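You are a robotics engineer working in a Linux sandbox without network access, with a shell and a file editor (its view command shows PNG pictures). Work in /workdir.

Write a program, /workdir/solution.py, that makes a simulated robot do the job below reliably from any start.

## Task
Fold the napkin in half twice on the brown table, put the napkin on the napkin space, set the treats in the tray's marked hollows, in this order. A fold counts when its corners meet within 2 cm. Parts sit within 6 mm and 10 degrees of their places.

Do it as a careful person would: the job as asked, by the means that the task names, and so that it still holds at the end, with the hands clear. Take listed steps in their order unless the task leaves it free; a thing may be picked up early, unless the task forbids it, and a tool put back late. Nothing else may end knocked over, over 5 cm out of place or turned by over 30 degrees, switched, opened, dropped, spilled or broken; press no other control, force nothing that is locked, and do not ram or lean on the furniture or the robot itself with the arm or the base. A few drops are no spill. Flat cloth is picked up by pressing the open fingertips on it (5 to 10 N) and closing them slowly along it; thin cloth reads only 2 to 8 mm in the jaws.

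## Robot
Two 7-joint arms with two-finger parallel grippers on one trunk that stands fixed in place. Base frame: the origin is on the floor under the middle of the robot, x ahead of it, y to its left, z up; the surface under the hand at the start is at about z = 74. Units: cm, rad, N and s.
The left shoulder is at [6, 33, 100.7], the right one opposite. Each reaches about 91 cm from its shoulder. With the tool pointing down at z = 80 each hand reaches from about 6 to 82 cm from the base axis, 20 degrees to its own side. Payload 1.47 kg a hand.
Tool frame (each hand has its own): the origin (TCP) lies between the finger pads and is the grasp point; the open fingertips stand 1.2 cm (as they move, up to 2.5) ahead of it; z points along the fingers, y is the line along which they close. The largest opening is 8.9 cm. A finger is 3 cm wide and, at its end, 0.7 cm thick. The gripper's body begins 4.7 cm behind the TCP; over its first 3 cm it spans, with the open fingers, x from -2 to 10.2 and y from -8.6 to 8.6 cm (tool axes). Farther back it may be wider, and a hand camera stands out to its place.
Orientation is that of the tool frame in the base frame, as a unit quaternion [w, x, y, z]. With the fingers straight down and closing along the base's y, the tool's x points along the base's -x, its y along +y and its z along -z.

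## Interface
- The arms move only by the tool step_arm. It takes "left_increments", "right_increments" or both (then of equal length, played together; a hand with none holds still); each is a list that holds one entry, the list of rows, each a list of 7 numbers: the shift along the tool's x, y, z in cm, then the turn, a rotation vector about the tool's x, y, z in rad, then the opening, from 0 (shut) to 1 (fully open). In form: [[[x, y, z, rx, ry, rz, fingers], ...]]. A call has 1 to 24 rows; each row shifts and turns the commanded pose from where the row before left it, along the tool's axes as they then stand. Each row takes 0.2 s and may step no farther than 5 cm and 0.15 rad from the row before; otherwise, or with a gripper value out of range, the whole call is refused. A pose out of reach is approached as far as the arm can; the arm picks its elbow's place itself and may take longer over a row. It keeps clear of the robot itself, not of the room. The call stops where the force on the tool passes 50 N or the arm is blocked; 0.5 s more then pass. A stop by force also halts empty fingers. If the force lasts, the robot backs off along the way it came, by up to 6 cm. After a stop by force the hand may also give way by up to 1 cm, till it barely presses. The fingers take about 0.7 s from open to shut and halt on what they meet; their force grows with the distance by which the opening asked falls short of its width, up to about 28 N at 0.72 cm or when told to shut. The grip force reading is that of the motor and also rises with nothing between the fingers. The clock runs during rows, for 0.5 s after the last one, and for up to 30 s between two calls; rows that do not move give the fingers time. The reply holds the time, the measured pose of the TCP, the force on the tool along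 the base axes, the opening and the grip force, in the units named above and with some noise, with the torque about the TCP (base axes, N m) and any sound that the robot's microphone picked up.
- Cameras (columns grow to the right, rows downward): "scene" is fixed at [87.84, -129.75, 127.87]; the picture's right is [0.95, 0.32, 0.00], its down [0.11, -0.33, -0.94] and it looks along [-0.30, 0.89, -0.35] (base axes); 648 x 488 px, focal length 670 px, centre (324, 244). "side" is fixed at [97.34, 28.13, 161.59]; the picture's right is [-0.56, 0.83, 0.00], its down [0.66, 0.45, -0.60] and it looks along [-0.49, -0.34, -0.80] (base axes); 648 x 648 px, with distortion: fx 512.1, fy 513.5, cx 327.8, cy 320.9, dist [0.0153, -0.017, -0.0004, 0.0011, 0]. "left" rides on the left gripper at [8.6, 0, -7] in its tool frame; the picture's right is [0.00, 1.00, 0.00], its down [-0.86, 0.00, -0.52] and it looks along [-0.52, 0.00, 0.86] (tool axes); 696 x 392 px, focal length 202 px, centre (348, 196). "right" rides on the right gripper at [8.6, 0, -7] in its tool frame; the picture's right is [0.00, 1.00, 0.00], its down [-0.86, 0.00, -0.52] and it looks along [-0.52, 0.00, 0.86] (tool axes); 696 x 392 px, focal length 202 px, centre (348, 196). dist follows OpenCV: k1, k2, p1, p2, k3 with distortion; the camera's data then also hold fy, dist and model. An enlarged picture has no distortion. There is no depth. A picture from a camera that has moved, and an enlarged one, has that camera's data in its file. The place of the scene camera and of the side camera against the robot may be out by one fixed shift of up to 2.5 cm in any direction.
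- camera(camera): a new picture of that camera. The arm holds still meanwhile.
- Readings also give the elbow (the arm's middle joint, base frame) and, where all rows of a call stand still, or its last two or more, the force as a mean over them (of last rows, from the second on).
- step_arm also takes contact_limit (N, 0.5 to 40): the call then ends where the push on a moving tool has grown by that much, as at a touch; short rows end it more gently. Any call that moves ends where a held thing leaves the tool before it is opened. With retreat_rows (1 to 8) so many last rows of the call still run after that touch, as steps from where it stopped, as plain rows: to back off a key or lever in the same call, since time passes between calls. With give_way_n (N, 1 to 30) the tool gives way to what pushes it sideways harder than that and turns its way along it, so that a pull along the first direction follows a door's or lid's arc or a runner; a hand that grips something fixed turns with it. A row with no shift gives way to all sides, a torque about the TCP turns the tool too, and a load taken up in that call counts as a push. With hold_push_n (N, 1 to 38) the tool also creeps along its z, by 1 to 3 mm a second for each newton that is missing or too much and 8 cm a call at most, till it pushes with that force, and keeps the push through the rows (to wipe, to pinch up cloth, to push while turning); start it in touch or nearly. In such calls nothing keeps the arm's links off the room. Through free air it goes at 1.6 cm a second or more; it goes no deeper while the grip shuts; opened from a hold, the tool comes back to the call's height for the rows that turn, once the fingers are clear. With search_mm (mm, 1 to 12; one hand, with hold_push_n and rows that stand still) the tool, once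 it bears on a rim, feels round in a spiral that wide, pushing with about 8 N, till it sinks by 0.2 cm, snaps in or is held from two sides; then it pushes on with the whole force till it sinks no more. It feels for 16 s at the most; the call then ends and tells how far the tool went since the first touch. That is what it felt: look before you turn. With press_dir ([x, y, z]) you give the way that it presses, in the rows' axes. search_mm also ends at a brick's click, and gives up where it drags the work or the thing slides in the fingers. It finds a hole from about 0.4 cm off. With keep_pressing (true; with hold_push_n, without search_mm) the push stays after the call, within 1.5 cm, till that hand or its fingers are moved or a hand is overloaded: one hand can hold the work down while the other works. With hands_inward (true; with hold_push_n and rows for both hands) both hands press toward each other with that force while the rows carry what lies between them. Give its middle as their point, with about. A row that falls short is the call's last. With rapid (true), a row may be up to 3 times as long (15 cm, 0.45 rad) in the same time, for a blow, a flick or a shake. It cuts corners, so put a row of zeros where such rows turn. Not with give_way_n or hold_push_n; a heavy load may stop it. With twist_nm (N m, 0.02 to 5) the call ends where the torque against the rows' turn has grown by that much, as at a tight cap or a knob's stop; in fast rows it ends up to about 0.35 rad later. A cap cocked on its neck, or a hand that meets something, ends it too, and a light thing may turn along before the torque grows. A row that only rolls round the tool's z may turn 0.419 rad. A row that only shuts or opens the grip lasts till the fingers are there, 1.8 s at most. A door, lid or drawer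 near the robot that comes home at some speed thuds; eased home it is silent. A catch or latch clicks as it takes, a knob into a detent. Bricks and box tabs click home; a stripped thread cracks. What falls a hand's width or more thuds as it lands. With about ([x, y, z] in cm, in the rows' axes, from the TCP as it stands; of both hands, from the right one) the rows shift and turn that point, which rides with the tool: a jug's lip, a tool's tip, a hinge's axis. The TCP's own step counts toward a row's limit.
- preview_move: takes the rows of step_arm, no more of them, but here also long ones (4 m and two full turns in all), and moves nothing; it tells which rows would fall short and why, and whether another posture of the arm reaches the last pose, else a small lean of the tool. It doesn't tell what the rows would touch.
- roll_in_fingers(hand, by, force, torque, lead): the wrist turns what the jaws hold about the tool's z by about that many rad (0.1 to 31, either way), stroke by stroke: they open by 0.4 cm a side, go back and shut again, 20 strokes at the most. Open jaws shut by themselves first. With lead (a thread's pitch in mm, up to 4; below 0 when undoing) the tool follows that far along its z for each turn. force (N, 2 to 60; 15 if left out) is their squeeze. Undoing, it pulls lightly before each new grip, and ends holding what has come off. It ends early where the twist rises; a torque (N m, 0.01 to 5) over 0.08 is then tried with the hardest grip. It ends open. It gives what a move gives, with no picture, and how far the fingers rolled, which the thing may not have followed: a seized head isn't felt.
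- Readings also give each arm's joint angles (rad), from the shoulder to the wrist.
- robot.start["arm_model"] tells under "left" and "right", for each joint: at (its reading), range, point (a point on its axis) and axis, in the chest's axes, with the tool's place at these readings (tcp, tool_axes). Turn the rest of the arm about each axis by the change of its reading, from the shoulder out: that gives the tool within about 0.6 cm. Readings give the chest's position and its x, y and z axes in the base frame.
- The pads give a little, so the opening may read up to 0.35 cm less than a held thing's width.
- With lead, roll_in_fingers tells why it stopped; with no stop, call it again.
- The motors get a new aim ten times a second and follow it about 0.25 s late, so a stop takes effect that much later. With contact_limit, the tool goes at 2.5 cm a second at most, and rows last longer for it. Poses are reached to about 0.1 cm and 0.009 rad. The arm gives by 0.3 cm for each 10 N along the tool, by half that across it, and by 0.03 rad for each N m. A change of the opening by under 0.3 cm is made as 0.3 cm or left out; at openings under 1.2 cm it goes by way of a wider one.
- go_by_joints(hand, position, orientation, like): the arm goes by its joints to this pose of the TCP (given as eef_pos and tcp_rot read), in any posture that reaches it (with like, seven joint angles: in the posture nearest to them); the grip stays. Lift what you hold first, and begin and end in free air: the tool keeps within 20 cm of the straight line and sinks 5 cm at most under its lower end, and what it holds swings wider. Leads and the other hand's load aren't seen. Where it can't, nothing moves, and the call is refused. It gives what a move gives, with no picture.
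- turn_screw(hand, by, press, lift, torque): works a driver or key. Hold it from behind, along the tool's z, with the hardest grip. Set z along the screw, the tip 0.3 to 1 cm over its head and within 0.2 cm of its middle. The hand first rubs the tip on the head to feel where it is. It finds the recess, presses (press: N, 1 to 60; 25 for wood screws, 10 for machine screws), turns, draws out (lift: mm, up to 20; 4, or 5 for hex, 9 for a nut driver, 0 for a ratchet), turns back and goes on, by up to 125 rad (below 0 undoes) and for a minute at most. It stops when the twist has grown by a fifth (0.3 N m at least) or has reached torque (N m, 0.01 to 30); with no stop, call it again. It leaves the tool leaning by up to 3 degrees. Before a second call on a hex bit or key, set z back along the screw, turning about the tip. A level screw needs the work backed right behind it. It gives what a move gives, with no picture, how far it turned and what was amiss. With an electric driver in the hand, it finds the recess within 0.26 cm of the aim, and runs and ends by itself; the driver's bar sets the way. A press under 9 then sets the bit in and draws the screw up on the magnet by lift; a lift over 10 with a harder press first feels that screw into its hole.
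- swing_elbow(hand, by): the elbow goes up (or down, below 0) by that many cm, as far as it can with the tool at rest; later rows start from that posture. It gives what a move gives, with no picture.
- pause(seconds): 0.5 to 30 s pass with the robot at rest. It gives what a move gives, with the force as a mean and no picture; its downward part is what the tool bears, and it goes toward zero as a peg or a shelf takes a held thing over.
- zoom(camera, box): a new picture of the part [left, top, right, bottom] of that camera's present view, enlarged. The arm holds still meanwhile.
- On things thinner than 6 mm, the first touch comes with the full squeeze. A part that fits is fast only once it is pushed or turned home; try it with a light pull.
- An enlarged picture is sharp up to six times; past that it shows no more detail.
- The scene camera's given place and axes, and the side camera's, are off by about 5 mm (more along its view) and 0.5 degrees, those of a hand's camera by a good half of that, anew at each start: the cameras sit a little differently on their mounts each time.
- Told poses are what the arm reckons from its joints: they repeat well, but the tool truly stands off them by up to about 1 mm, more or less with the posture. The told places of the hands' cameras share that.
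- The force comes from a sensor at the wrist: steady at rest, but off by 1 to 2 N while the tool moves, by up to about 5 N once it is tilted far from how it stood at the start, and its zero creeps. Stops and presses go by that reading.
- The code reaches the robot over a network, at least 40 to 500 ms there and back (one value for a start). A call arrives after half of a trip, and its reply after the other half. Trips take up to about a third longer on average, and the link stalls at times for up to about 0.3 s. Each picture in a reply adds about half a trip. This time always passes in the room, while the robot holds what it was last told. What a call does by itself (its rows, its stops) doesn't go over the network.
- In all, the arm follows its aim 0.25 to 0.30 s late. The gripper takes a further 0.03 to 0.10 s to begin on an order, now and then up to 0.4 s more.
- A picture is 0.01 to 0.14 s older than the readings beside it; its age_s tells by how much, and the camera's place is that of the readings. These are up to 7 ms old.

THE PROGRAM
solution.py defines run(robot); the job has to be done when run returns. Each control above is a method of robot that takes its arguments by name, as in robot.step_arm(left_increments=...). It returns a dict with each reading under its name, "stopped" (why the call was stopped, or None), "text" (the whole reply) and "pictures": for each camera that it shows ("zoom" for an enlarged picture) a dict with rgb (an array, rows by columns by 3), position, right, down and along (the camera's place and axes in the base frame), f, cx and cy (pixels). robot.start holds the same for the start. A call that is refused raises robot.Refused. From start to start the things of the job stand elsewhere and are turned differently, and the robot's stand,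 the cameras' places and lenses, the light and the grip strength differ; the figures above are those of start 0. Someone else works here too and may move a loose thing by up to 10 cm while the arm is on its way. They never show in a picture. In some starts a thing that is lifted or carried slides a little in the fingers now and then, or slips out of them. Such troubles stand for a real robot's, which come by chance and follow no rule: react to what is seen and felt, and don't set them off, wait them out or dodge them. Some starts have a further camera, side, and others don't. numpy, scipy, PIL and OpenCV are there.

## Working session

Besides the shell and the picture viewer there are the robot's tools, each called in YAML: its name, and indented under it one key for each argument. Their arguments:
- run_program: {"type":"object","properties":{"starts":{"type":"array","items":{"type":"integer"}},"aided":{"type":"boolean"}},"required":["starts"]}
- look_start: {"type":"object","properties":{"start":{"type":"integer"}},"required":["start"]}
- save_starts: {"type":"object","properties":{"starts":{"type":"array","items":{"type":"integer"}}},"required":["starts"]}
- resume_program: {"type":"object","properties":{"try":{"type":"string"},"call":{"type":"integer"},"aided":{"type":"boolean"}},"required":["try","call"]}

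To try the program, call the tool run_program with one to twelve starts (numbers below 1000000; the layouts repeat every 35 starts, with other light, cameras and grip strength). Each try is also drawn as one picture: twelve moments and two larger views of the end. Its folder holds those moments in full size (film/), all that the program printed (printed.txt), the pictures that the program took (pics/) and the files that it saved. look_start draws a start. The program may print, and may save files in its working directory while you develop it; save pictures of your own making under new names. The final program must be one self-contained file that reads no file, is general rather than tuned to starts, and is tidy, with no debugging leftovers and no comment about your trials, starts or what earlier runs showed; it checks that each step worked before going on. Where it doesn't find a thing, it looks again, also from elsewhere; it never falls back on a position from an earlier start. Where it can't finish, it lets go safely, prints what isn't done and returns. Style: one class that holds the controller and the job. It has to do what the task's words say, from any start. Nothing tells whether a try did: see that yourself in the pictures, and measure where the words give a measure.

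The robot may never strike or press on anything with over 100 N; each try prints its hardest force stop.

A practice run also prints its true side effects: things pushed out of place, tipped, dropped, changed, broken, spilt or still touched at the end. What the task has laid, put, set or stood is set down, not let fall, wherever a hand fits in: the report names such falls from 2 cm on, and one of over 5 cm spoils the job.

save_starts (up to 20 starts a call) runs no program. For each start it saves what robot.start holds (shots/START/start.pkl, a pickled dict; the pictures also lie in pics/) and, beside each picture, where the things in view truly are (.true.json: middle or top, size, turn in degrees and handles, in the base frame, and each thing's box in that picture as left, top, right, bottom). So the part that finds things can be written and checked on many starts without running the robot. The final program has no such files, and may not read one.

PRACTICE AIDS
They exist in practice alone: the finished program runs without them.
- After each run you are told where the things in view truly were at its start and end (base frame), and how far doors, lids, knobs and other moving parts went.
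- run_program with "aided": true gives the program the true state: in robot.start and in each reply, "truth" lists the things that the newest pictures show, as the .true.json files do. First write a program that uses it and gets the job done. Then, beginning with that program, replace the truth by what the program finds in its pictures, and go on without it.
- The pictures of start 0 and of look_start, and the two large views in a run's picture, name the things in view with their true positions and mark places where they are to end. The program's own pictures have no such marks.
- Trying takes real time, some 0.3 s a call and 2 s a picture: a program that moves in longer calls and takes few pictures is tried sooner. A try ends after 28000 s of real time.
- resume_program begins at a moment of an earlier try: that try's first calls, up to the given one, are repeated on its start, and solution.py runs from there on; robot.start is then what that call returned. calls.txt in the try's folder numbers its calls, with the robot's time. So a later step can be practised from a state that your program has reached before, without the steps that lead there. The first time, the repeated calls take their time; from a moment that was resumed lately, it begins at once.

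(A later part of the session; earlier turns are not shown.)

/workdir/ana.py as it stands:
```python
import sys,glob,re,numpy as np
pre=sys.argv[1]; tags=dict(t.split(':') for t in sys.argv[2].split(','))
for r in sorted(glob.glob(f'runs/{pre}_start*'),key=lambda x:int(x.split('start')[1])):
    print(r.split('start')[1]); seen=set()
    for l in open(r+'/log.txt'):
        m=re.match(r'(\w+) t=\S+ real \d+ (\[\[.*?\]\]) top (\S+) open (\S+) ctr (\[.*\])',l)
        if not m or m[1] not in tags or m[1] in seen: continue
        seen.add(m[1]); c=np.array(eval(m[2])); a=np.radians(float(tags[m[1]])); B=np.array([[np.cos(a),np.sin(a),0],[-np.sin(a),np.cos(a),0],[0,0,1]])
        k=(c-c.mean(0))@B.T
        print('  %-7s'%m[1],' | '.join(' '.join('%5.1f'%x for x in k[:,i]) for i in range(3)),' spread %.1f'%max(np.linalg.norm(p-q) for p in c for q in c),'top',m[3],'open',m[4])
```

run_program:
  starts: [9,44,79,114,149,184,219,254,289,324,359,394]
  aided: true

```text
start 9: the program ran to its end; ended at 60 s after 21 calls; force stops 0; side effects: none; picture: runs/024_start9/film.png
truly, at the start (base frame, cm): napkin middle [44.9, 19.4, 74.2], its own corners [[28.7, 34.8, 74.0], [29.0, 3.7, 74.0], [60.9, 3.6, 74.1], [60.6, 35.5, 74.0]], 100% lying open; brown table top [61.0, -5.0, 74.0], turned -90.0 degrees; napkin space top [40.6, -24.9, 74.8], turned -90.0 degrees; wooden treat tray middle [40.6, -34.0, 74.9], turned -90.0 degrees; small milk bottle middle [58.3, -16.3, 79.2], turned -78.0 degrees; mince pie middle [67.8, -21.0, 75.4], turned -178.0 degrees; small orange middle [61.1, -39.9, 76.2], turned 114.0 degrees; small apple middle [58.9, -31.1, 76.4], turned -89.0 degrees; carrot middle [68.6, -6.7, 75.1], turned 22.0 degrees
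truly, at the end (base frame, cm): napkin middle [41.1, 13.6, 74.3], its own corners [[51.5, 9.8, 74.0], [50.0, 10.3, 74.1], [50.4, 10.0, 74.0], [50.6, 9.6, 74.3]], 24% lying open; brown table top [61.0, -5.0, 74.0], turned -90.0 degrees; napkin space top [40.6, -24.9, 74.8], turned -90.0 degrees; wooden treat tray middle [40.6, -34.0, 74.9], turned -90.0 degrees; small milk bottle middle [58.3, -16.3, 79.2], turned -78.0 degrees; mince pie middle [67.8, -21.0, 75.4], turned -178.0 degrees; small orange middle [61.1, -39.9, 76.2], turned 114.0 degrees; small apple middle [58.9, -31.1, 76.4], turned -89.0 degrees; carrot middle [68.6, -6.7, 75.1], turned 22.0 degrees
(1, 8.89, 0) [0.14, 0.14, 0.22, 0.22] fold2 1.6 flat 1.6 real 353

start 44: the program ran to its end; ended at 56 s after 21 calls; force stops 0; side effects: none; picture: runs/024_start44/film.png
truly, at the start (base frame, cm): napkin middle [44.9, 19.4, 74.2], its own corners [[28.7, 34.8, 74.0], [29.0, 3.7, 74.0], [60.9, 3.6, 74.1], [60.6, 35.5, 74.0]], 100% lying open; brown table top [61.0, -5.0, 74.0], turned -90.0 degrees; napkin space top [40.6, -24.9, 74.8], turned -90.0 degrees; wooden treat tray middle [40.6, -34.0, 74.9], turned -90.0 degrees; small milk bottle middle [58.3, -16.3, 79.2], turned -78.0 degrees; mince pie middle [67.8, -21.0, 75.4], turned -178.0 degrees; small orange middle [61.1, -39.9, 76.2], turned 114.0 degrees; small apple middle [58.9, -31.1, 76.4], turned -89.0 degrees; carrot middle [68.6, -6.7, 75.1], turned 22.0 degrees
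truly, at the end (base frame, cm): napkin middle [41.4, 18.3, 74.3], its own corners [[45.0, 28.1, 74.2], [45.1, 27.5, 74.0], [46.0, 27.6, 74.1], [45.4, 27.3, 74.1]], 23% lying open; brown table top [61.0, -5.0, 74.0], turned -90.0 degrees; napkin space top [40.6, -24.9, 74.8], turned -90.0 degrees; wooden treat tray middle [40.6, -34.0, 74.9], turned -90.0 degrees; small milk bottle middle [58.3, -16.3, 79.2], turned -78.0 degrees; mince pie middle [67.8, -21.0, 75.4], turned -178.0 degrees; small orange middle [61.1, -39.9, 76.2], turned 114.0 degrees; small apple middle [58.9, -31.1, 76.4], turned -89.0 degrees; carrot middle [68.6, -6.7, 75.1], turned 22.0 degrees
(-1, 8.89, 0) [0.16, 0.16, 0.2, 0.2] fold2 1.1 flat 1.1 real 322

start 79: the program ran to its end; ended at 65 s after 21 calls; force stops 0; side effects: none; picture: runs/024_start79/film.png
truly, at the start (base frame, cm): napkin middle [44.9, 19.4, 74.2], its own corners [[28.6, 34.8, 74.0], [29.0, 3.7, 74.0], [60.9, 3.6, 74.1], [60.6, 35.6, 74.0]], 100% lying open; brown table top [61.0, -5.0, 74.0], turned -90.0 degrees; napkin space top [40.6, -24.9, 74.8], turned -90.0 degrees; wooden treat tray middle [40.7, -34.0, 74.9], turned -90.0 degrees; small milk bottle middle [58.3, -16.3, 79.2], turned -78.0 degrees; mince pie middle [67.8, -21.0, 75.4], turned -178.0 degrees; small orange middle [61.1, -39.9, 76.2], turned 114.0 degrees; small apple middle [58.9, -31.1, 76.4], turned -89.0 degrees; carrot middle [68.6, -6.7, 75.1], turned 22.0 degrees
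truly, at the end (base frame, cm): napkin middle [42.0, 13.1, 74.7], its own corners [[51.6, 7.9, 74.0], [50.5, 8.9, 74.1], [50.7, 9.2, 74.0], [50.6, 7.4, 74.1]], 22% lying open; brown table top [61.0, -5.0, 74.0], turned -90.0 degrees; napkin space top [40.6, -24.9, 74.8], turned -90.0 degrees; wooden treat tray middle [40.7, -34.0, 74.9], turned -90.0 degrees; small milk bottle middle [58.3, -16.3, 79.2], turned -78.0 degrees; mince pie middle [67.8, -21.0, 75.4], turned -178.0 degrees; small orange middle [61.1, -39.9, 76.2], turned 114.0 degrees; small apple middle [58.9, -31.1, 76.4], turned -89.0 degrees; carrot middle [68.6, -6.7, 75.1], turned 22.0 degrees
(1, 8.89, 35) [0.15, 0.15, 0.2, 0.25] fold2 1.7 flat 1.8 real 390

start 114: the program ran to its end; ended at 67 s after 21 calls; force stops 0; side effects: none; picture: runs/024_start114/film.png
truly, at the start (base frame, cm): napkin middle [44.9, 19.4, 74.2], its own corners [[28.7, 34.8, 74.0], [29.0, 3.7, 74.0], [60.9, 3.6, 74.1], [60.6, 35.5, 74.0]], 100% lying open; brown table top [61.0, -5.0, 74.0], turned -90.0 degrees; napkin space top [40.6, -24.9, 74.8], turned -90.0 degrees; wooden treat tray middle [40.6, -34.0, 74.9], turned -90.0 degrees; small milk bottle middle [58.3, -16.3, 79.2], turned -78.0 degrees; mince pie middle [67.8, -21.0, 75.4], turned -178.0 degrees; small orange middle [61.1, -39.9, 76.2], turned 114.0 degrees; small apple middle [58.9, -31.1, 76.4], turned -89.0 degrees; carrot middle [68.6, -6.7, 75.1], turned 22.0 degrees
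truly, at the end (base frame, cm): napkin middle [41.6, 18.6, 74.4], its own corners [[46.2, 27.9, 74.3], [43.6, 25.8, 74.0], [46.1, 28.0, 74.1], [46.2, 27.7, 74.1]], 21% lying open; brown table top [61.0, -5.0, 74.0], turned -90.0 degrees; napkin space top [40.6, -24.9, 74.8], turned -90.0 degrees; wooden treat tray middle [40.6, -34.0, 74.9], turned -90.0 degrees; small milk bottle middle [58.3, -16.3, 79.2], turned -78.0 degrees; mince pie middle [67.8, -21.0, 75.4], turned -178.0 degrees; small orange middle [61.1, -39.9, 76.2], turned 114.0 degrees; small apple middle [58.9, -31.1, 76.4], turned -89.0 degrees; carrot middle [68.6, -6.7, 75.1], turned 22.0 degrees
(-1, 8.89, 35) [0.16, 0.16, 0.24, 0.24] fold2 3.4 flat 3.4 real 389

start 149: the program ran to its end; ended at 67 s after 21 calls; force stops 0; side effects: none; picture: runs/024_start149/film.png
truly, at the start (base frame, cm): napkin middle [44.9, 19.4, 74.2], its own corners [[28.7, 34.8, 74.0], [29.0, 3.7, 74.0], [60.9, 3.6, 74.1], [60.6, 35.5, 74.0]], 100% lying open; brown table top [61.0, -5.0, 74.0], turned -90.0 degrees; napkin space top [40.6, -24.9, 74.8], turned -90.0 degrees; wooden treat tray middle [40.6, -34.0, 74.9], turned -90.0 degrees; small milk bottle middle [58.3, -16.3, 79.2], turned -78.0 degrees; mince pie middle [67.8, -21.0, 75.4], turned -178.0 degrees; small orange middle [61.1, -39.9, 76.2], turned 114.0 degrees; small apple middle [58.9, -31.1, 76.4], turned -89.0 degrees; carrot middle [68.6, -6.7, 75.1], turned 22.0 degrees
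truly, at the end (base frame, cm): napkin middle [41.3, 13.5, 74.4], its own corners [[51.6, 9.9, 74.0], [50.2, 9.5, 74.1], [50.8, 9.2, 74.0], [50.1, 8.5, 74.4]], 24% lying open; brown table top [61.0, -5.0, 74.0], turned -90.0 degrees; napkin space top [40.6, -24.9, 74.8], turned -90.0 degrees; wooden treat tray middle [40.6, -34.0, 74.9], turned -90.0 degrees; small milk bottle middle [58.3, -16.3, 79.2], turned -78.0 degrees; mince pie middle [67.8, -21.0, 75.4], turned -178.0 degrees; small orange middle [61.1, -39.9, 76.2], turned 114.0 degrees; small apple middle [58.9, -31.1, 76.4], turned -89.0 degrees; carrot middle [68.6, -6.7, 75.1], turned 22.0 degrees
(1, 8, 25) [0.16, 0.16, 0.23, 0.21] fold2 1.8 flat 2.1 real 431

start 184: the program ran to its end; ended at 60 s after 21 calls; force stops 0; side effects: none; picture: runs/024_start184/film.png
truly, at the start (base frame, cm): napkin middle [44.9, 19.4, 74.2], its own corners [[28.7, 34.8, 74.0], [29.0, 3.7, 74.0], [60.9, 3.6, 74.1], [60.6, 35.5, 74.0]], 100% lying open; brown table top [61.0, -5.0, 74.0], turned -90.0 degrees; napkin space top [40.6, -24.9, 74.8], turned -90.0 degrees; wooden treat tray middle [40.6, -34.0, 74.9], turned -90.0 degrees; small milk bottle middle [58.3, -16.3, 79.2], turned -78.0 degrees; mince pie middle [67.8, -21.0, 75.4], turned -178.0 degrees; small orange middle [61.1, -39.9, 76.2], turned 114.0 degrees; small apple middle [58.9, -31.1, 76.4], turned -89.0 degrees; carrot middle [68.6, -6.7, 75.1], turned 22.0 degrees
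truly, at the end (base frame, cm): napkin middle [41.4, 18.3, 74.4], its own corners [[45.3, 28.0, 74.2], [44.6, 27.2, 74.0], [46.1, 27.7, 74.1], [46.5, 27.2, 74.1]], 22% lying open; brown table top [61.0, -5.0, 74.0], turned -90.0 degrees; napkin space top [40.6, -24.9, 74.8], turned -90.0 degrees; wooden treat tray middle [40.6, -34.0, 74.9], turned -90.0 degrees; small milk bottle middle [58.3, -16.3, 79.2], turned -78.0 degrees; mince pie middle [67.8, -21.0, 75.4], turned -178.0 degrees; small orange middle [61.1, -39.9, 76.2], turned 114.0 degrees; small apple middle [58.9, -31.1, 76.4], turned -89.0 degrees; carrot middle [68.6, -6.7, 75.1], turned 22.0 degrees
(-1, 8, 25) [0.15, 0.15, 0.23, 0.3] fold2 1.9 flat 1.9 real 363

start 219: the program ran to its end; ended at 68 s after 21 calls; force stops 0; side effects: eve napkin is still touched; picture: runs/024_start219/film.png
truly, at the start (base frame, cm): napkin middle [44.9, 19.4, 74.2], its own corners [[28.7, 34.8, 74.0], [29.0, 3.7, 74.0], [60.9, 3.6, 74.1], [60.6, 35.5, 74.0]], 100% lying open; brown table top [61.0, -5.0, 74.0], turned -90.0 degrees; napkin space top [40.6, -24.9, 74.8], turned -90.0 degrees; wooden treat tray middle [40.6, -34.0, 74.9], turned -90.0 degrees; small milk bottle middle [58.3, -16.3, 79.2], turned -78.0 degrees; mince pie middle [67.8, -21.0, 75.4], turned -178.0 degrees; small orange middle [61.1, -39.9, 76.2], turned 114.0 degrees; small apple middle [58.9, -31.1, 76.4], turned -89.0 degrees; carrot middle [68.6, -6.7, 75.1], turned 22.0 degrees
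truly, at the end (base frame, cm): napkin middle [37.2, 8.7, 78.6], its own corners [[44.3, 1.7, 74.0], [41.7, 1.5, 75.3], [41.8, 1.6, 74.6], [42.7, 0.7, 75.5]], 17% lying open; brown table top [61.0, -5.0, 74.0], turned -90.0 degrees; napkin space top [40.6, -24.9, 74.8], turned -90.0 degrees; wooden treat tray middle [40.6, -34.0, 74.9], turned -90.0 degrees; small milk bottle middle [58.3, -16.3, 79.2], turned -78.0 degrees; mince pie middle [67.8, -21.0, 75.4], turned -178.0 degrees; small orange middle [61.1, -39.9, 76.2], turned 114.0 degrees; small apple middle [58.9, -31.1, 76.4], turned -89.0 degrees; carrot middle [68.6, -6.7, 75.1], turned 22.0 degrees
(1, 7, 20) [0.16, 0.16, 0.28, 0.2] fold2 2.1 flat 3.1 real 458

start 254: the program ran to its end; ended at 65 s after 21 calls; force stops 0; side effects: none; picture: runs/024_start254/film.png
truly, at the start (base frame, cm): napkin middle [44.9, 19.4, 74.2], its own corners [[28.7, 34.8, 74.0], [29.0, 3.7, 74.0], [60.9, 3.6, 74.1], [60.6, 35.5, 74.0]], 100% lying open; brown table top [61.0, -5.0, 74.0], turned -90.0 degrees; napkin space top [40.6, -24.9, 74.8], turned -90.0 degrees; wooden treat tray middle [40.6, -34.0, 74.9], turned -90.0 degrees; small milk bottle middle [58.3, -16.3, 79.2], turned -78.0 degrees; mince pie middle [67.8, -21.0, 75.4], turned -178.0 degrees; small orange middle [61.1, -39.9, 76.2], turned 114.0 degrees; small apple middle [58.9, -31.1, 76.4], turned -89.0 degrees; carrot middle [68.6, -6.7, 75.1], turned 22.0 degrees
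truly, at the end (base frame, cm): napkin middle [41.8, 18.3, 74.8], its own corners [[45.5, 28.1, 75.9], [45.5, 27.7, 74.0], [47.5, 25.5, 75.7], [47.1, 26.8, 75.8]], 22% lying open; brown table top [61.0, -5.0, 74.0], turned -90.0 degrees; napkin space top [40.6, -24.9, 74.8], turned -90.0 degrees; wooden treat tray middle [40.6, -34.0, 74.9], turned -90.0 degrees; small milk bottle middle [58.3, -16.3, 79.2], turned -78.0 degrees; mince pie middle [67.8, -21.0, 75.4], turned -178.0 degrees; small orange middle [61.1, -39.9, 76.2], turned 114.0 degrees; small apple middle [58.9, -31.1, 76.4], turned -89.0 degrees; carrot middle [68.6, -6.7, 75.1], turned 22.0 degrees
(-1, 7, 20) [0.17, 0.17, 0.2, 0.2] fold2 3.4 flat 3.4 real 397

start 289: the program ran to its end; ended at 76 s after 21 calls; force stops 0; side effects: eve napkin is still touched; picture: runs/024_start289/film.png
truly, at the start (base frame, cm): napkin middle [44.9, 19.4, 74.2], its own corners [[28.7, 34.8, 74.0], [29.0, 3.7, 74.0], [60.9, 3.6, 74.1], [60.6, 35.5, 74.0]], 100% lying open; brown table top [61.0, -5.0, 74.0], turned -90.0 degrees; napkin space top [40.6, -24.9, 74.8], turned -90.0 degrees; wooden treat tray middle [40.6, -34.0, 74.9], turned -90.0 degrees; small milk bottle middle [58.3, -16.3, 79.2], turned -78.0 degrees; mince pie middle [67.8, -21.0, 75.4], turned -178.0 degrees; small orange middle [61.1, -39.9, 76.2], turned 114.0 degrees; small apple middle [58.9, -31.1, 76.4], turned -89.0 degrees; carrot middle [68.6, -6.7, 75.1], turned 22.0 degrees; blue greeting card middle [87.0, 7.0, 79.3], turned -81.0 degrees
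truly, at the end (base frame, cm): napkin middle [35.3, 11.3, 79.1], its own corners [[43.6, 7.4, 74.0], [42.6, 7.6, 74.0], [42.8, 6.9, 74.0], [42.9, 7.0, 74.3]], 15% lying open; brown table top [61.0, -5.0, 74.0], turned -90.0 degrees; napkin space top [40.6, -24.9, 74.8], turned -90.0 degrees; wooden treat tray middle [40.6, -34.0, 74.9], turned -90.0 degrees; small milk bottle middle [58.3, -16.3, 79.2], turned -78.0 degrees; mince pie middle [67.8, -21.0, 75.4], turned -178.0 degrees; small orange middle [61.1, -39.9, 76.2], turned 114.0 degrees; small apple middle [58.9, -31.1, 76.4], turned -89.0 degrees; carrot middle [68.6, -6.7, 75.1], turned 22.0 degrees
(1, 6, 20) [0.16, 0.16, 0.32, 0.19] fold2 0.6 flat 1.0 real 529

start 324: the program ran to its end; ended at 75 s after 21 calls; force stops 0; side effects: none; picture: runs/024_start324/film.png
truly, at the start (base frame, cm): napkin middle [44.9, 19.4, 74.2], its own corners [[28.6, 34.8, 74.0], [29.0, 3.7, 74.0], [60.9, 3.6, 74.1], [60.6, 35.6, 74.0]], 100% lying open; brown table top [61.0, -5.0, 74.0], turned -90.0 degrees; napkin space top [40.6, -24.9, 74.8], turned -90.0 degrees; wooden treat tray middle [40.7, -34.0, 74.9], turned -90.0 degrees; small milk bottle middle [58.3, -16.3, 79.2], turned -78.0 degrees; mince pie middle [67.8, -21.0, 75.4], turned -178.0 degrees; small orange middle [61.1, -39.9, 76.2], turned 114.0 degrees; small apple middle [58.9, -31.1, 76.4], turned -89.0 degrees; carrot middle [68.6, -6.7, 75.1], turned 22.0 degrees
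truly, at the end (base frame, cm): napkin middle [41.4, 17.9, 74.5], its own corners [[45.0, 28.0, 74.1], [45.6, 27.0, 74.0], [48.7, 25.7, 74.5], [46.7, 26.8, 74.1]], 24% lying open; brown table top [61.0, -5.0, 74.0], turned -90.0 degrees; napkin space top [40.6, -24.9, 74.8], turned -90.0 degrees; wooden treat tray middle [40.7, -34.0, 74.9], turned -90.0 degrees; small milk bottle middle [58.3, -16.3, 79.2], turned -78.0 degrees; mince pie middle [67.8, -21.0, 75.4], turned -178.0 degrees; small orange middle [61.1, -39.9, 76.2], turned 114.0 degrees; small apple middle [58.9, -31.1, 76.4], turned -89.0 degrees; carrot middle [68.6, -6.7, 75.1], turned 22.0 degrees
(-1, 6, 20) [0.15, 0.15, 0.27, 0.27] fold2 4.3 flat 4.4 real 490

start 359: the program ran to its end; ended at 62 s after 21 calls; force stops 0; side effects: eve napkin is still touched; picture: runs/024_start359/film.png
truly, at the start (base frame, cm): napkin middle [44.9, 19.4, 74.2], its own corners [[28.7, 34.8, 74.0], [29.0, 3.7, 74.0], [60.9, 3.6, 74.1], [60.6, 35.5, 74.0]], 100% lying open; brown table top [61.0, -5.0, 74.0], turned -90.0 degrees; napkin space top [40.6, -24.9, 74.8], turned -90.0 degrees; wooden treat tray middle [40.6, -34.0, 74.9], turned -90.0 degrees; small milk bottle middle [58.3, -16.3, 79.2], turned -78.0 degrees; mince pie middle [67.8, -21.0, 75.4], turned -178.0 degrees; small orange middle [61.1, -39.9, 76.2], turned 114.0 degrees; small apple middle [58.9, -31.1, 76.4], turned -89.0 degrees; carrot middle [68.6, -6.7, 75.1], turned 22.0 degrees
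truly, at the end (base frame, cm): napkin middle [37.4, 14.0, 78.2], its own corners [[47.1, 14.4, 74.0], [45.3, 12.8, 74.1], [45.7, 12.8, 74.0], [46.4, 13.1, 74.1]], 16% lying open; brown table top [61.0, -5.0, 74.0], turned -90.0 degrees; napkin space top [40.6, -24.9, 74.8], turned -90.0 degrees; wooden treat tray middle [40.6, -34.0, 74.9], turned -90.0 degrees; small milk bottle middle [58.3, -16.3, 79.2], turned -78.0 degrees; mince pie middle [67.8, -21.0, 75.4], turned -178.0 degrees; small orange middle [61.1, -39.9, 76.2], turned 114.0 degrees; small apple middle [58.9, -31.1, 76.4], turned -89.0 degrees; carrot middle [68.6, -6.7, 75.1], turned 22.0 degrees
(1, 7, 45) [0.17, 0.17, 0.25, 0.2] fold2 2.2 flat 2.3 real 407

start 394: the program ran to its end; ended at 65 s after 21 calls; force stops 0; side effects: none; picture: runs/024_start394/film.png
truly, at the start (base frame, cm): napkin middle [44.9, 19.4, 74.2], its own corners [[28.7, 34.8, 74.0], [29.0, 3.7, 74.0], [60.9, 3.6, 74.1], [60.6, 35.5, 74.0]], 100% lying open; brown table top [61.0, -5.0, 74.0], turned -90.0 degrees; napkin space top [40.6, -24.9, 74.8], turned -90.0 degrees; wooden treat tray middle [40.6, -34.0, 74.9], turned -90.0 degrees; small milk bottle middle [58.3, -16.3, 79.2], turned -78.0 degrees; mince pie middle [67.8, -21.0, 75.4], turned -178.0 degrees; small orange middle [61.1, -39.9, 76.2], turned 114.0 degrees; small apple middle [58.9, -31.1, 76.4], turned -89.0 degrees; carrot middle [68.6, -6.7, 75.1], turned 22.0 degrees
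truly, at the end (base frame, cm): napkin middle [43.7, 18.9, 74.5], its own corners [[46.8, 29.2, 74.0], [44.1, 26.1, 74.0], [48.6, 28.5, 74.0], [47.6, 28.3, 74.0]], 24% lying open; brown table top [61.0, -5.0, 74.0], turned -90.0 degrees; napkin space top [40.6, -24.9, 74.8], turned -90.0 degrees; wooden treat tray middle [40.6, -34.0, 74.9], turned -90.0 degrees; small milk bottle middle [58.3, -16.3, 79.2], turned -78.0 degrees; mince pie middle [67.8, -21.0, 75.4], turned -178.0 degrees; small orange middle [61.1, -39.9, 76.2], turned 114.0 degrees; small apple middle [58.9, -31.1, 76.4], turned -89.0 degrees; carrot middle [68.6, -6.7, 75.1], turned 22.0 degrees
(-1, 7, 45) [0.16, 0.16, 0.2, 0.23] fold2 5.2 flat 5.1 real 438
```

```bash
cd /workdir; python ana.py 024 open:20,laid2:20,open2:20,flat:20 | awk 'NF==1{s=$1;next}{print s,$0}' | cut -c1-130; grep -l "SHORT\|STOPPED" runs/024*/log.txt
```

```text
9   open     16.1 -15.7 -16.0  15.6 |   0.1  -0.1  -0.1   0.2 |  -0.0  -0.0   0.0   0.0  spread 32.1 top 75.5 open 0.5
9   laid2     0.7  -0.5  -0.4   0.1 |  -0.4   0.7   0.1  -0.3 |  -0.1   0.0  -0.1   0.2  spread 1.6 top 78.5 open 0.19
9   open2     0.8  -0.5  -0.3   0.0 |  -0.4   0.6   0.2  -0.4 |  -0.1   0.0  -0.1   0.2  spread 1.6 top 75.8 open 0.24
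9   flat      0.8  -0.5  -0.2  -0.1 |  -0.4   0.6   0.1  -0.3 |  -0.1   0.0  -0.1   0.2  spread 1.6 top 75.7 open 0.24
44   open     16.2 -15.7 -16.0  15.4 |   0.1  -0.0  -0.1   0.0 |   0.3  -0.0  -0.1  -0.1  spread 32.2 top 75.2 open 0.5
44   laid2    -0.1  -0.4   0.5  -0.0 |   0.6  -0.0  -0.3  -0.3 |   0.2  -0.2  -0.1  -0.1  spread 1.0 top 77.9 open 0.19
44   open2    -0.1  -0.3   0.5  -0.1 |   0.6   0.0  -0.3  -0.3 |   0.2  -0.1  -0.0  -0.0  spread 1.1 top 75.6 open 0.23
44   flat     -0.2  -0.3   0.6  -0.1 |   0.6  -0.0  -0.2  -0.3 |   0.1  -0.1   0.0   0.0  spread 1.1 top 75.7 open 0.23
79   open     16.1 -15.8 -16.1  15.8 |   0.2  -0.1  -0.2   0.2 |  -0.0  -0.0   0.0   0.0  spread 32.3 top 75.4 open 0.48
79   laid2     0.6  -0.2   0.1  -0.4 |  -0.7   0.6   0.9  -0.8 |  -0.1   0.1  -0.1   0.2  spread 1.8 top 78.0 open 0.21
79   open2     0.6  -0.2   0.1  -0.4 |  -0.7   0.6   0.9  -0.8 |  -0.1   0.0  -0.1   0.1  spread 1.7 top 77.0 open 0.22
79   flat      0.6  -0.1   0.1  -0.6 |  -0.7   0.6   0.9  -0.8 |  -0.0   0.0  -0.0   0.0  spread 1.8 top 77.1 open 0.22
114   open     16.0 -15.4 -16.3  15.7 |  -0.2   0.3  -0.0  -0.1 |   0.0   0.4  -0.2  -0.2  spread 32.4 top 75.9 open 0.5
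114   laid2     0.7  -2.4   0.8   0.8 |   0.2  -0.8   0.4   0.1 |   0.1  -0.1   0.0   0.0  spread 3.4 top 77.5 open 0.19
114   open2     0.8  -2.3   0.8   0.8 |   0.3  -0.8   0.4   0.1 |   0.2  -0.1  -0.0  -0.0  spread 3.4 top 76.5 open 0.21
114   flat      0.8  -2.3   0.8   0.8 |   0.3  -0.8   0.4   0.1 |   0.2  -0.1  -0.0  -0.0  spread 3.4 top 76.5 open 0.21
149   open     16.2 -15.7 -16.1  15.7 |   0.2   0.0  -0.2   0.0 |  -0.0  -0.0   0.0   0.0  spread 32.3 top 75.3 open 0.5
149   laid2     1.1  -0.4  -0.2  -0.5 |   0.2   0.3  -0.2  -0.4 |  -0.0   0.0  -0.0   0.0  spread 1.7 top 77.9 open 0.21
149   open2     1.1  -0.5  -0.1  -0.5 |   0.2   0.3  -0.1  -0.4 |  -0.1  -0.0  -0.1   0.3  spread 1.8 top 76.7 open 0.23
149   flat      1.1  -0.4   0.1  -0.8 |   0.3   0.4  -0.1  -0.5 |  -0.1  -0.0  -0.1   0.3  spread 2.1 top 76.9 open 0.24
184   open     16.0 -15.4 -16.2  15.6 |  -0.1   0.1   0.2  -0.1 |   0.0   0.4  -0.2  -0.2  spread 32.2 top 76.1 open 0.5
184   laid2    -0.1  -1.2   0.6   0.7 |   0.3   0.2   0.0  -0.5 |   0.0  -0.0  -0.0   0.0  spread 2.0 top 76.9 open 0.2
184   open2    -0.1  -1.1   0.5   0.7 |   0.6   0.0   0.0  -0.6 |   0.1  -0.1   0.0   0.0  spread 1.9 top 76.9 open 0.22
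184   flat     -0.1  -1.1   0.5   0.7 |   0.6   0.0   0.0  -0.6 |   0.1  -0.1   0.0   0.0  spread 1.9 top 76.9 open 0.22
219   open     16.1 -15.9 -15.9  15.7 |   0.1  -0.1  -0.0   0.0 |  -0.2  -0.2   0.5  -0.0  spread 32.0 top 75.7 open 0.49
219   laid2     1.4  -1.0  -0.2  -0.2 |  -0.1   0.3   0.4  -0.6 |  -0.2   0.1  -0.2   0.3  spread 2.5 top 78.4 open 0.22
219   open2     1.2  -0.8   0.1  -0.5 |  -0.1   0.4   0.3  -0.6 |  -0.1  -0.0  -0.1   0.3  spread 2.1 top 77.1 open 0.24
219   flat      1.8  -0.9  -0.8  -0.0 |  -0.3   0.4   0.5  -0.6 |  -0.8   0.5  -0.4   0.8  spread 3.1 top 86.0 open 0.17
254   open     16.0 -15.6 -16.2  15.8 |  -0.1   0.1   0.2  -0.2 |   0.2   0.0  -0.1  -0.1  spread 32.2 top 75.4 open 0.5
254   laid2    -0.4  -0.7   0.5   0.6 |   1.2   1.0  -1.8  -0.4 |  -0.2  -1.1   0.6   0.5  spread 3.5 top 77.0 open 0.21
254   open2    -0.5  -0.6   0.5   0.6 |   1.3   0.9  -1.8  -0.5 |   0.5  -1.4   0.3   0.4  spread 3.4 top 77.1 open 0.22
254   flat     -0.5  -0.6   0.5   0.6 |   1.3   0.9  -1.8  -0.5 |   0.5  -1.4   0.3   0.4  spread 3.4 top 77.1 open 0.22
289   open     16.1 -15.8 -16.1  15.8 |  -0.0   0.1  -0.1   0.1 |  -0.0  -0.0   0.0   0.0  spread 32.2 top 75.2 open 0.5
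289   laid2     0.3  -0.1  -0.3   0.1 |  -0.3   0.2  -0.3   0.3 |   0.0  -0.0  -0.0   0.0  spread 0.7 top 78.2 open 0.2
289   open2     0.3  -0.1  -0.3   0.1 |  -0.2   0.3  -0.2   0.2 |  -0.0  -0.0  -0.0   0.1  spread 0.6 top 77.2 open 0.21
289   flat      0.6  -0.2  -0.3  -0.1 |  -0.0   0.5  -0.2  -0.2 |  -0.1  -0.1  -0.1   0.3  spread 1.0 top 84.8 open 0.15
324   open     16.1 -15.7 -16.2  15.8 |   0.1   0.0  -0.1  -0.0 |   0.1   0.0  -0.1  -0.1  spread 32.3 top 75.1 open 0.5
324   laid2    -1.0  -0.9   1.6   0.3 |   1.6   0.5  -1.9  -0.1 |  -0.1  -0.1   0.3  -0.0  spread 4.4 top 77.5 open 0.23
324   open2    -1.0  -0.9   1.6   0.2 |   1.6   0.4  -1.9  -0.1 |  -0.1  -0.2   0.2  -0.1  spread 4.3 top 77.8 open 0.24
324   flat     -1.0  -0.8   1.7   0.2 |   1.6   0.4  -1.9  -0.1 |  -0.1  -0.2   0.3  -0.1  spread 4.4 top 77.7 open 0.24
359   open     16.2 -15.6 -16.0  15.4 |   0.2  -0.0  -0.1  -0.1 |  -0.3  -0.3  -0.2   0.7  spread 32.2 top 76.0 open 0.5
359   laid2     1.4  -0.9  -0.3  -0.2 |   0.0   0.2   0.4  -0.7 |  -0.0  -0.0  -0.0   0.2  spread 2.3 top 82.2 open 0.19
359   open2     1.4  -0.8  -0.4  -0.2 |  -0.0   0.2   0.5  -0.6 |  -0.0   0.0  -0.0   0.0  spread 2.2 top 81.6 open 0.2
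359   flat      1.3  -0.9  -0.5   0.1 |   0.7  -0.1  -0.3  -0.3 |  -0.0   0.0  -0.0   0.0  spread 2.3 top 86.4 open 0.16
394   open     16.0 -15.6 -16.1  15.6 |   0.1   0.0   0.1  -0.2 |   0.1   0.0  -0.1  -0.1  spread 32.1 top 75.4 open 0.5
394   laid2     1.2  -3.7   1.6   0.9 |   0.8  -0.3  -0.3  -0.1 |   0.0  -0.0  -0.0   0.0  spread 5.3 top 82.3 open 0.18
394   open2     1.2  -3.7   1.5   1.0 |   0.9  -0.9  -0.2   0.1 |   0.1  -0.1  -0.0   0.1  spread 5.2 top 79.5 open 0.2
394   flat      0.4  -3.2   1.9   0.9 |   1.1  -0.9  -0.2  -0.0 |   0.0   0.0   0.0   0.0  spread 5.1 top 77.1 open 0.24
runs/024_start114/log.txt
runs/024_start184/log.txt
runs/024_start219/log.txt
runs/024_start254/log.txt
runs/024_start289/log.txt
runs/024_start324/log.txt
runs/024_start359/log.txt
runs/024_start394/log.txt
runs/024_start44/log.txt
runs/024_start79/log.txt
```

```bash
cd /workdir && ls && wc -l src/*.py exp/*.py dev.py
```

```text
__pycache__
ana.py
build.py
core.py
counter.txt
data.py
dev.py
exp
kin.py
mont.py
mounts.pkl
pics
prep.py
runs
shots
solution.py
src
start0
t1.py
t2.py
t3.py
t4.py
t5.py
t6.py
tools_truth.py
v
  177 src/a_head.py
  119 src/b_motion.py
   68 src/c_camera.py
   50 src/d_napkin_vision.py
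  100 src/e_thing_vision.py
   51 src/f_survey.py
  213 src/h_treats.py
   26 exp/collect.py
   53 exp/devbase.py
   19 exp/pie.py
   38 exp/s1.py
   12 exp/treats.py
  186 dev.py
 1112 total
```

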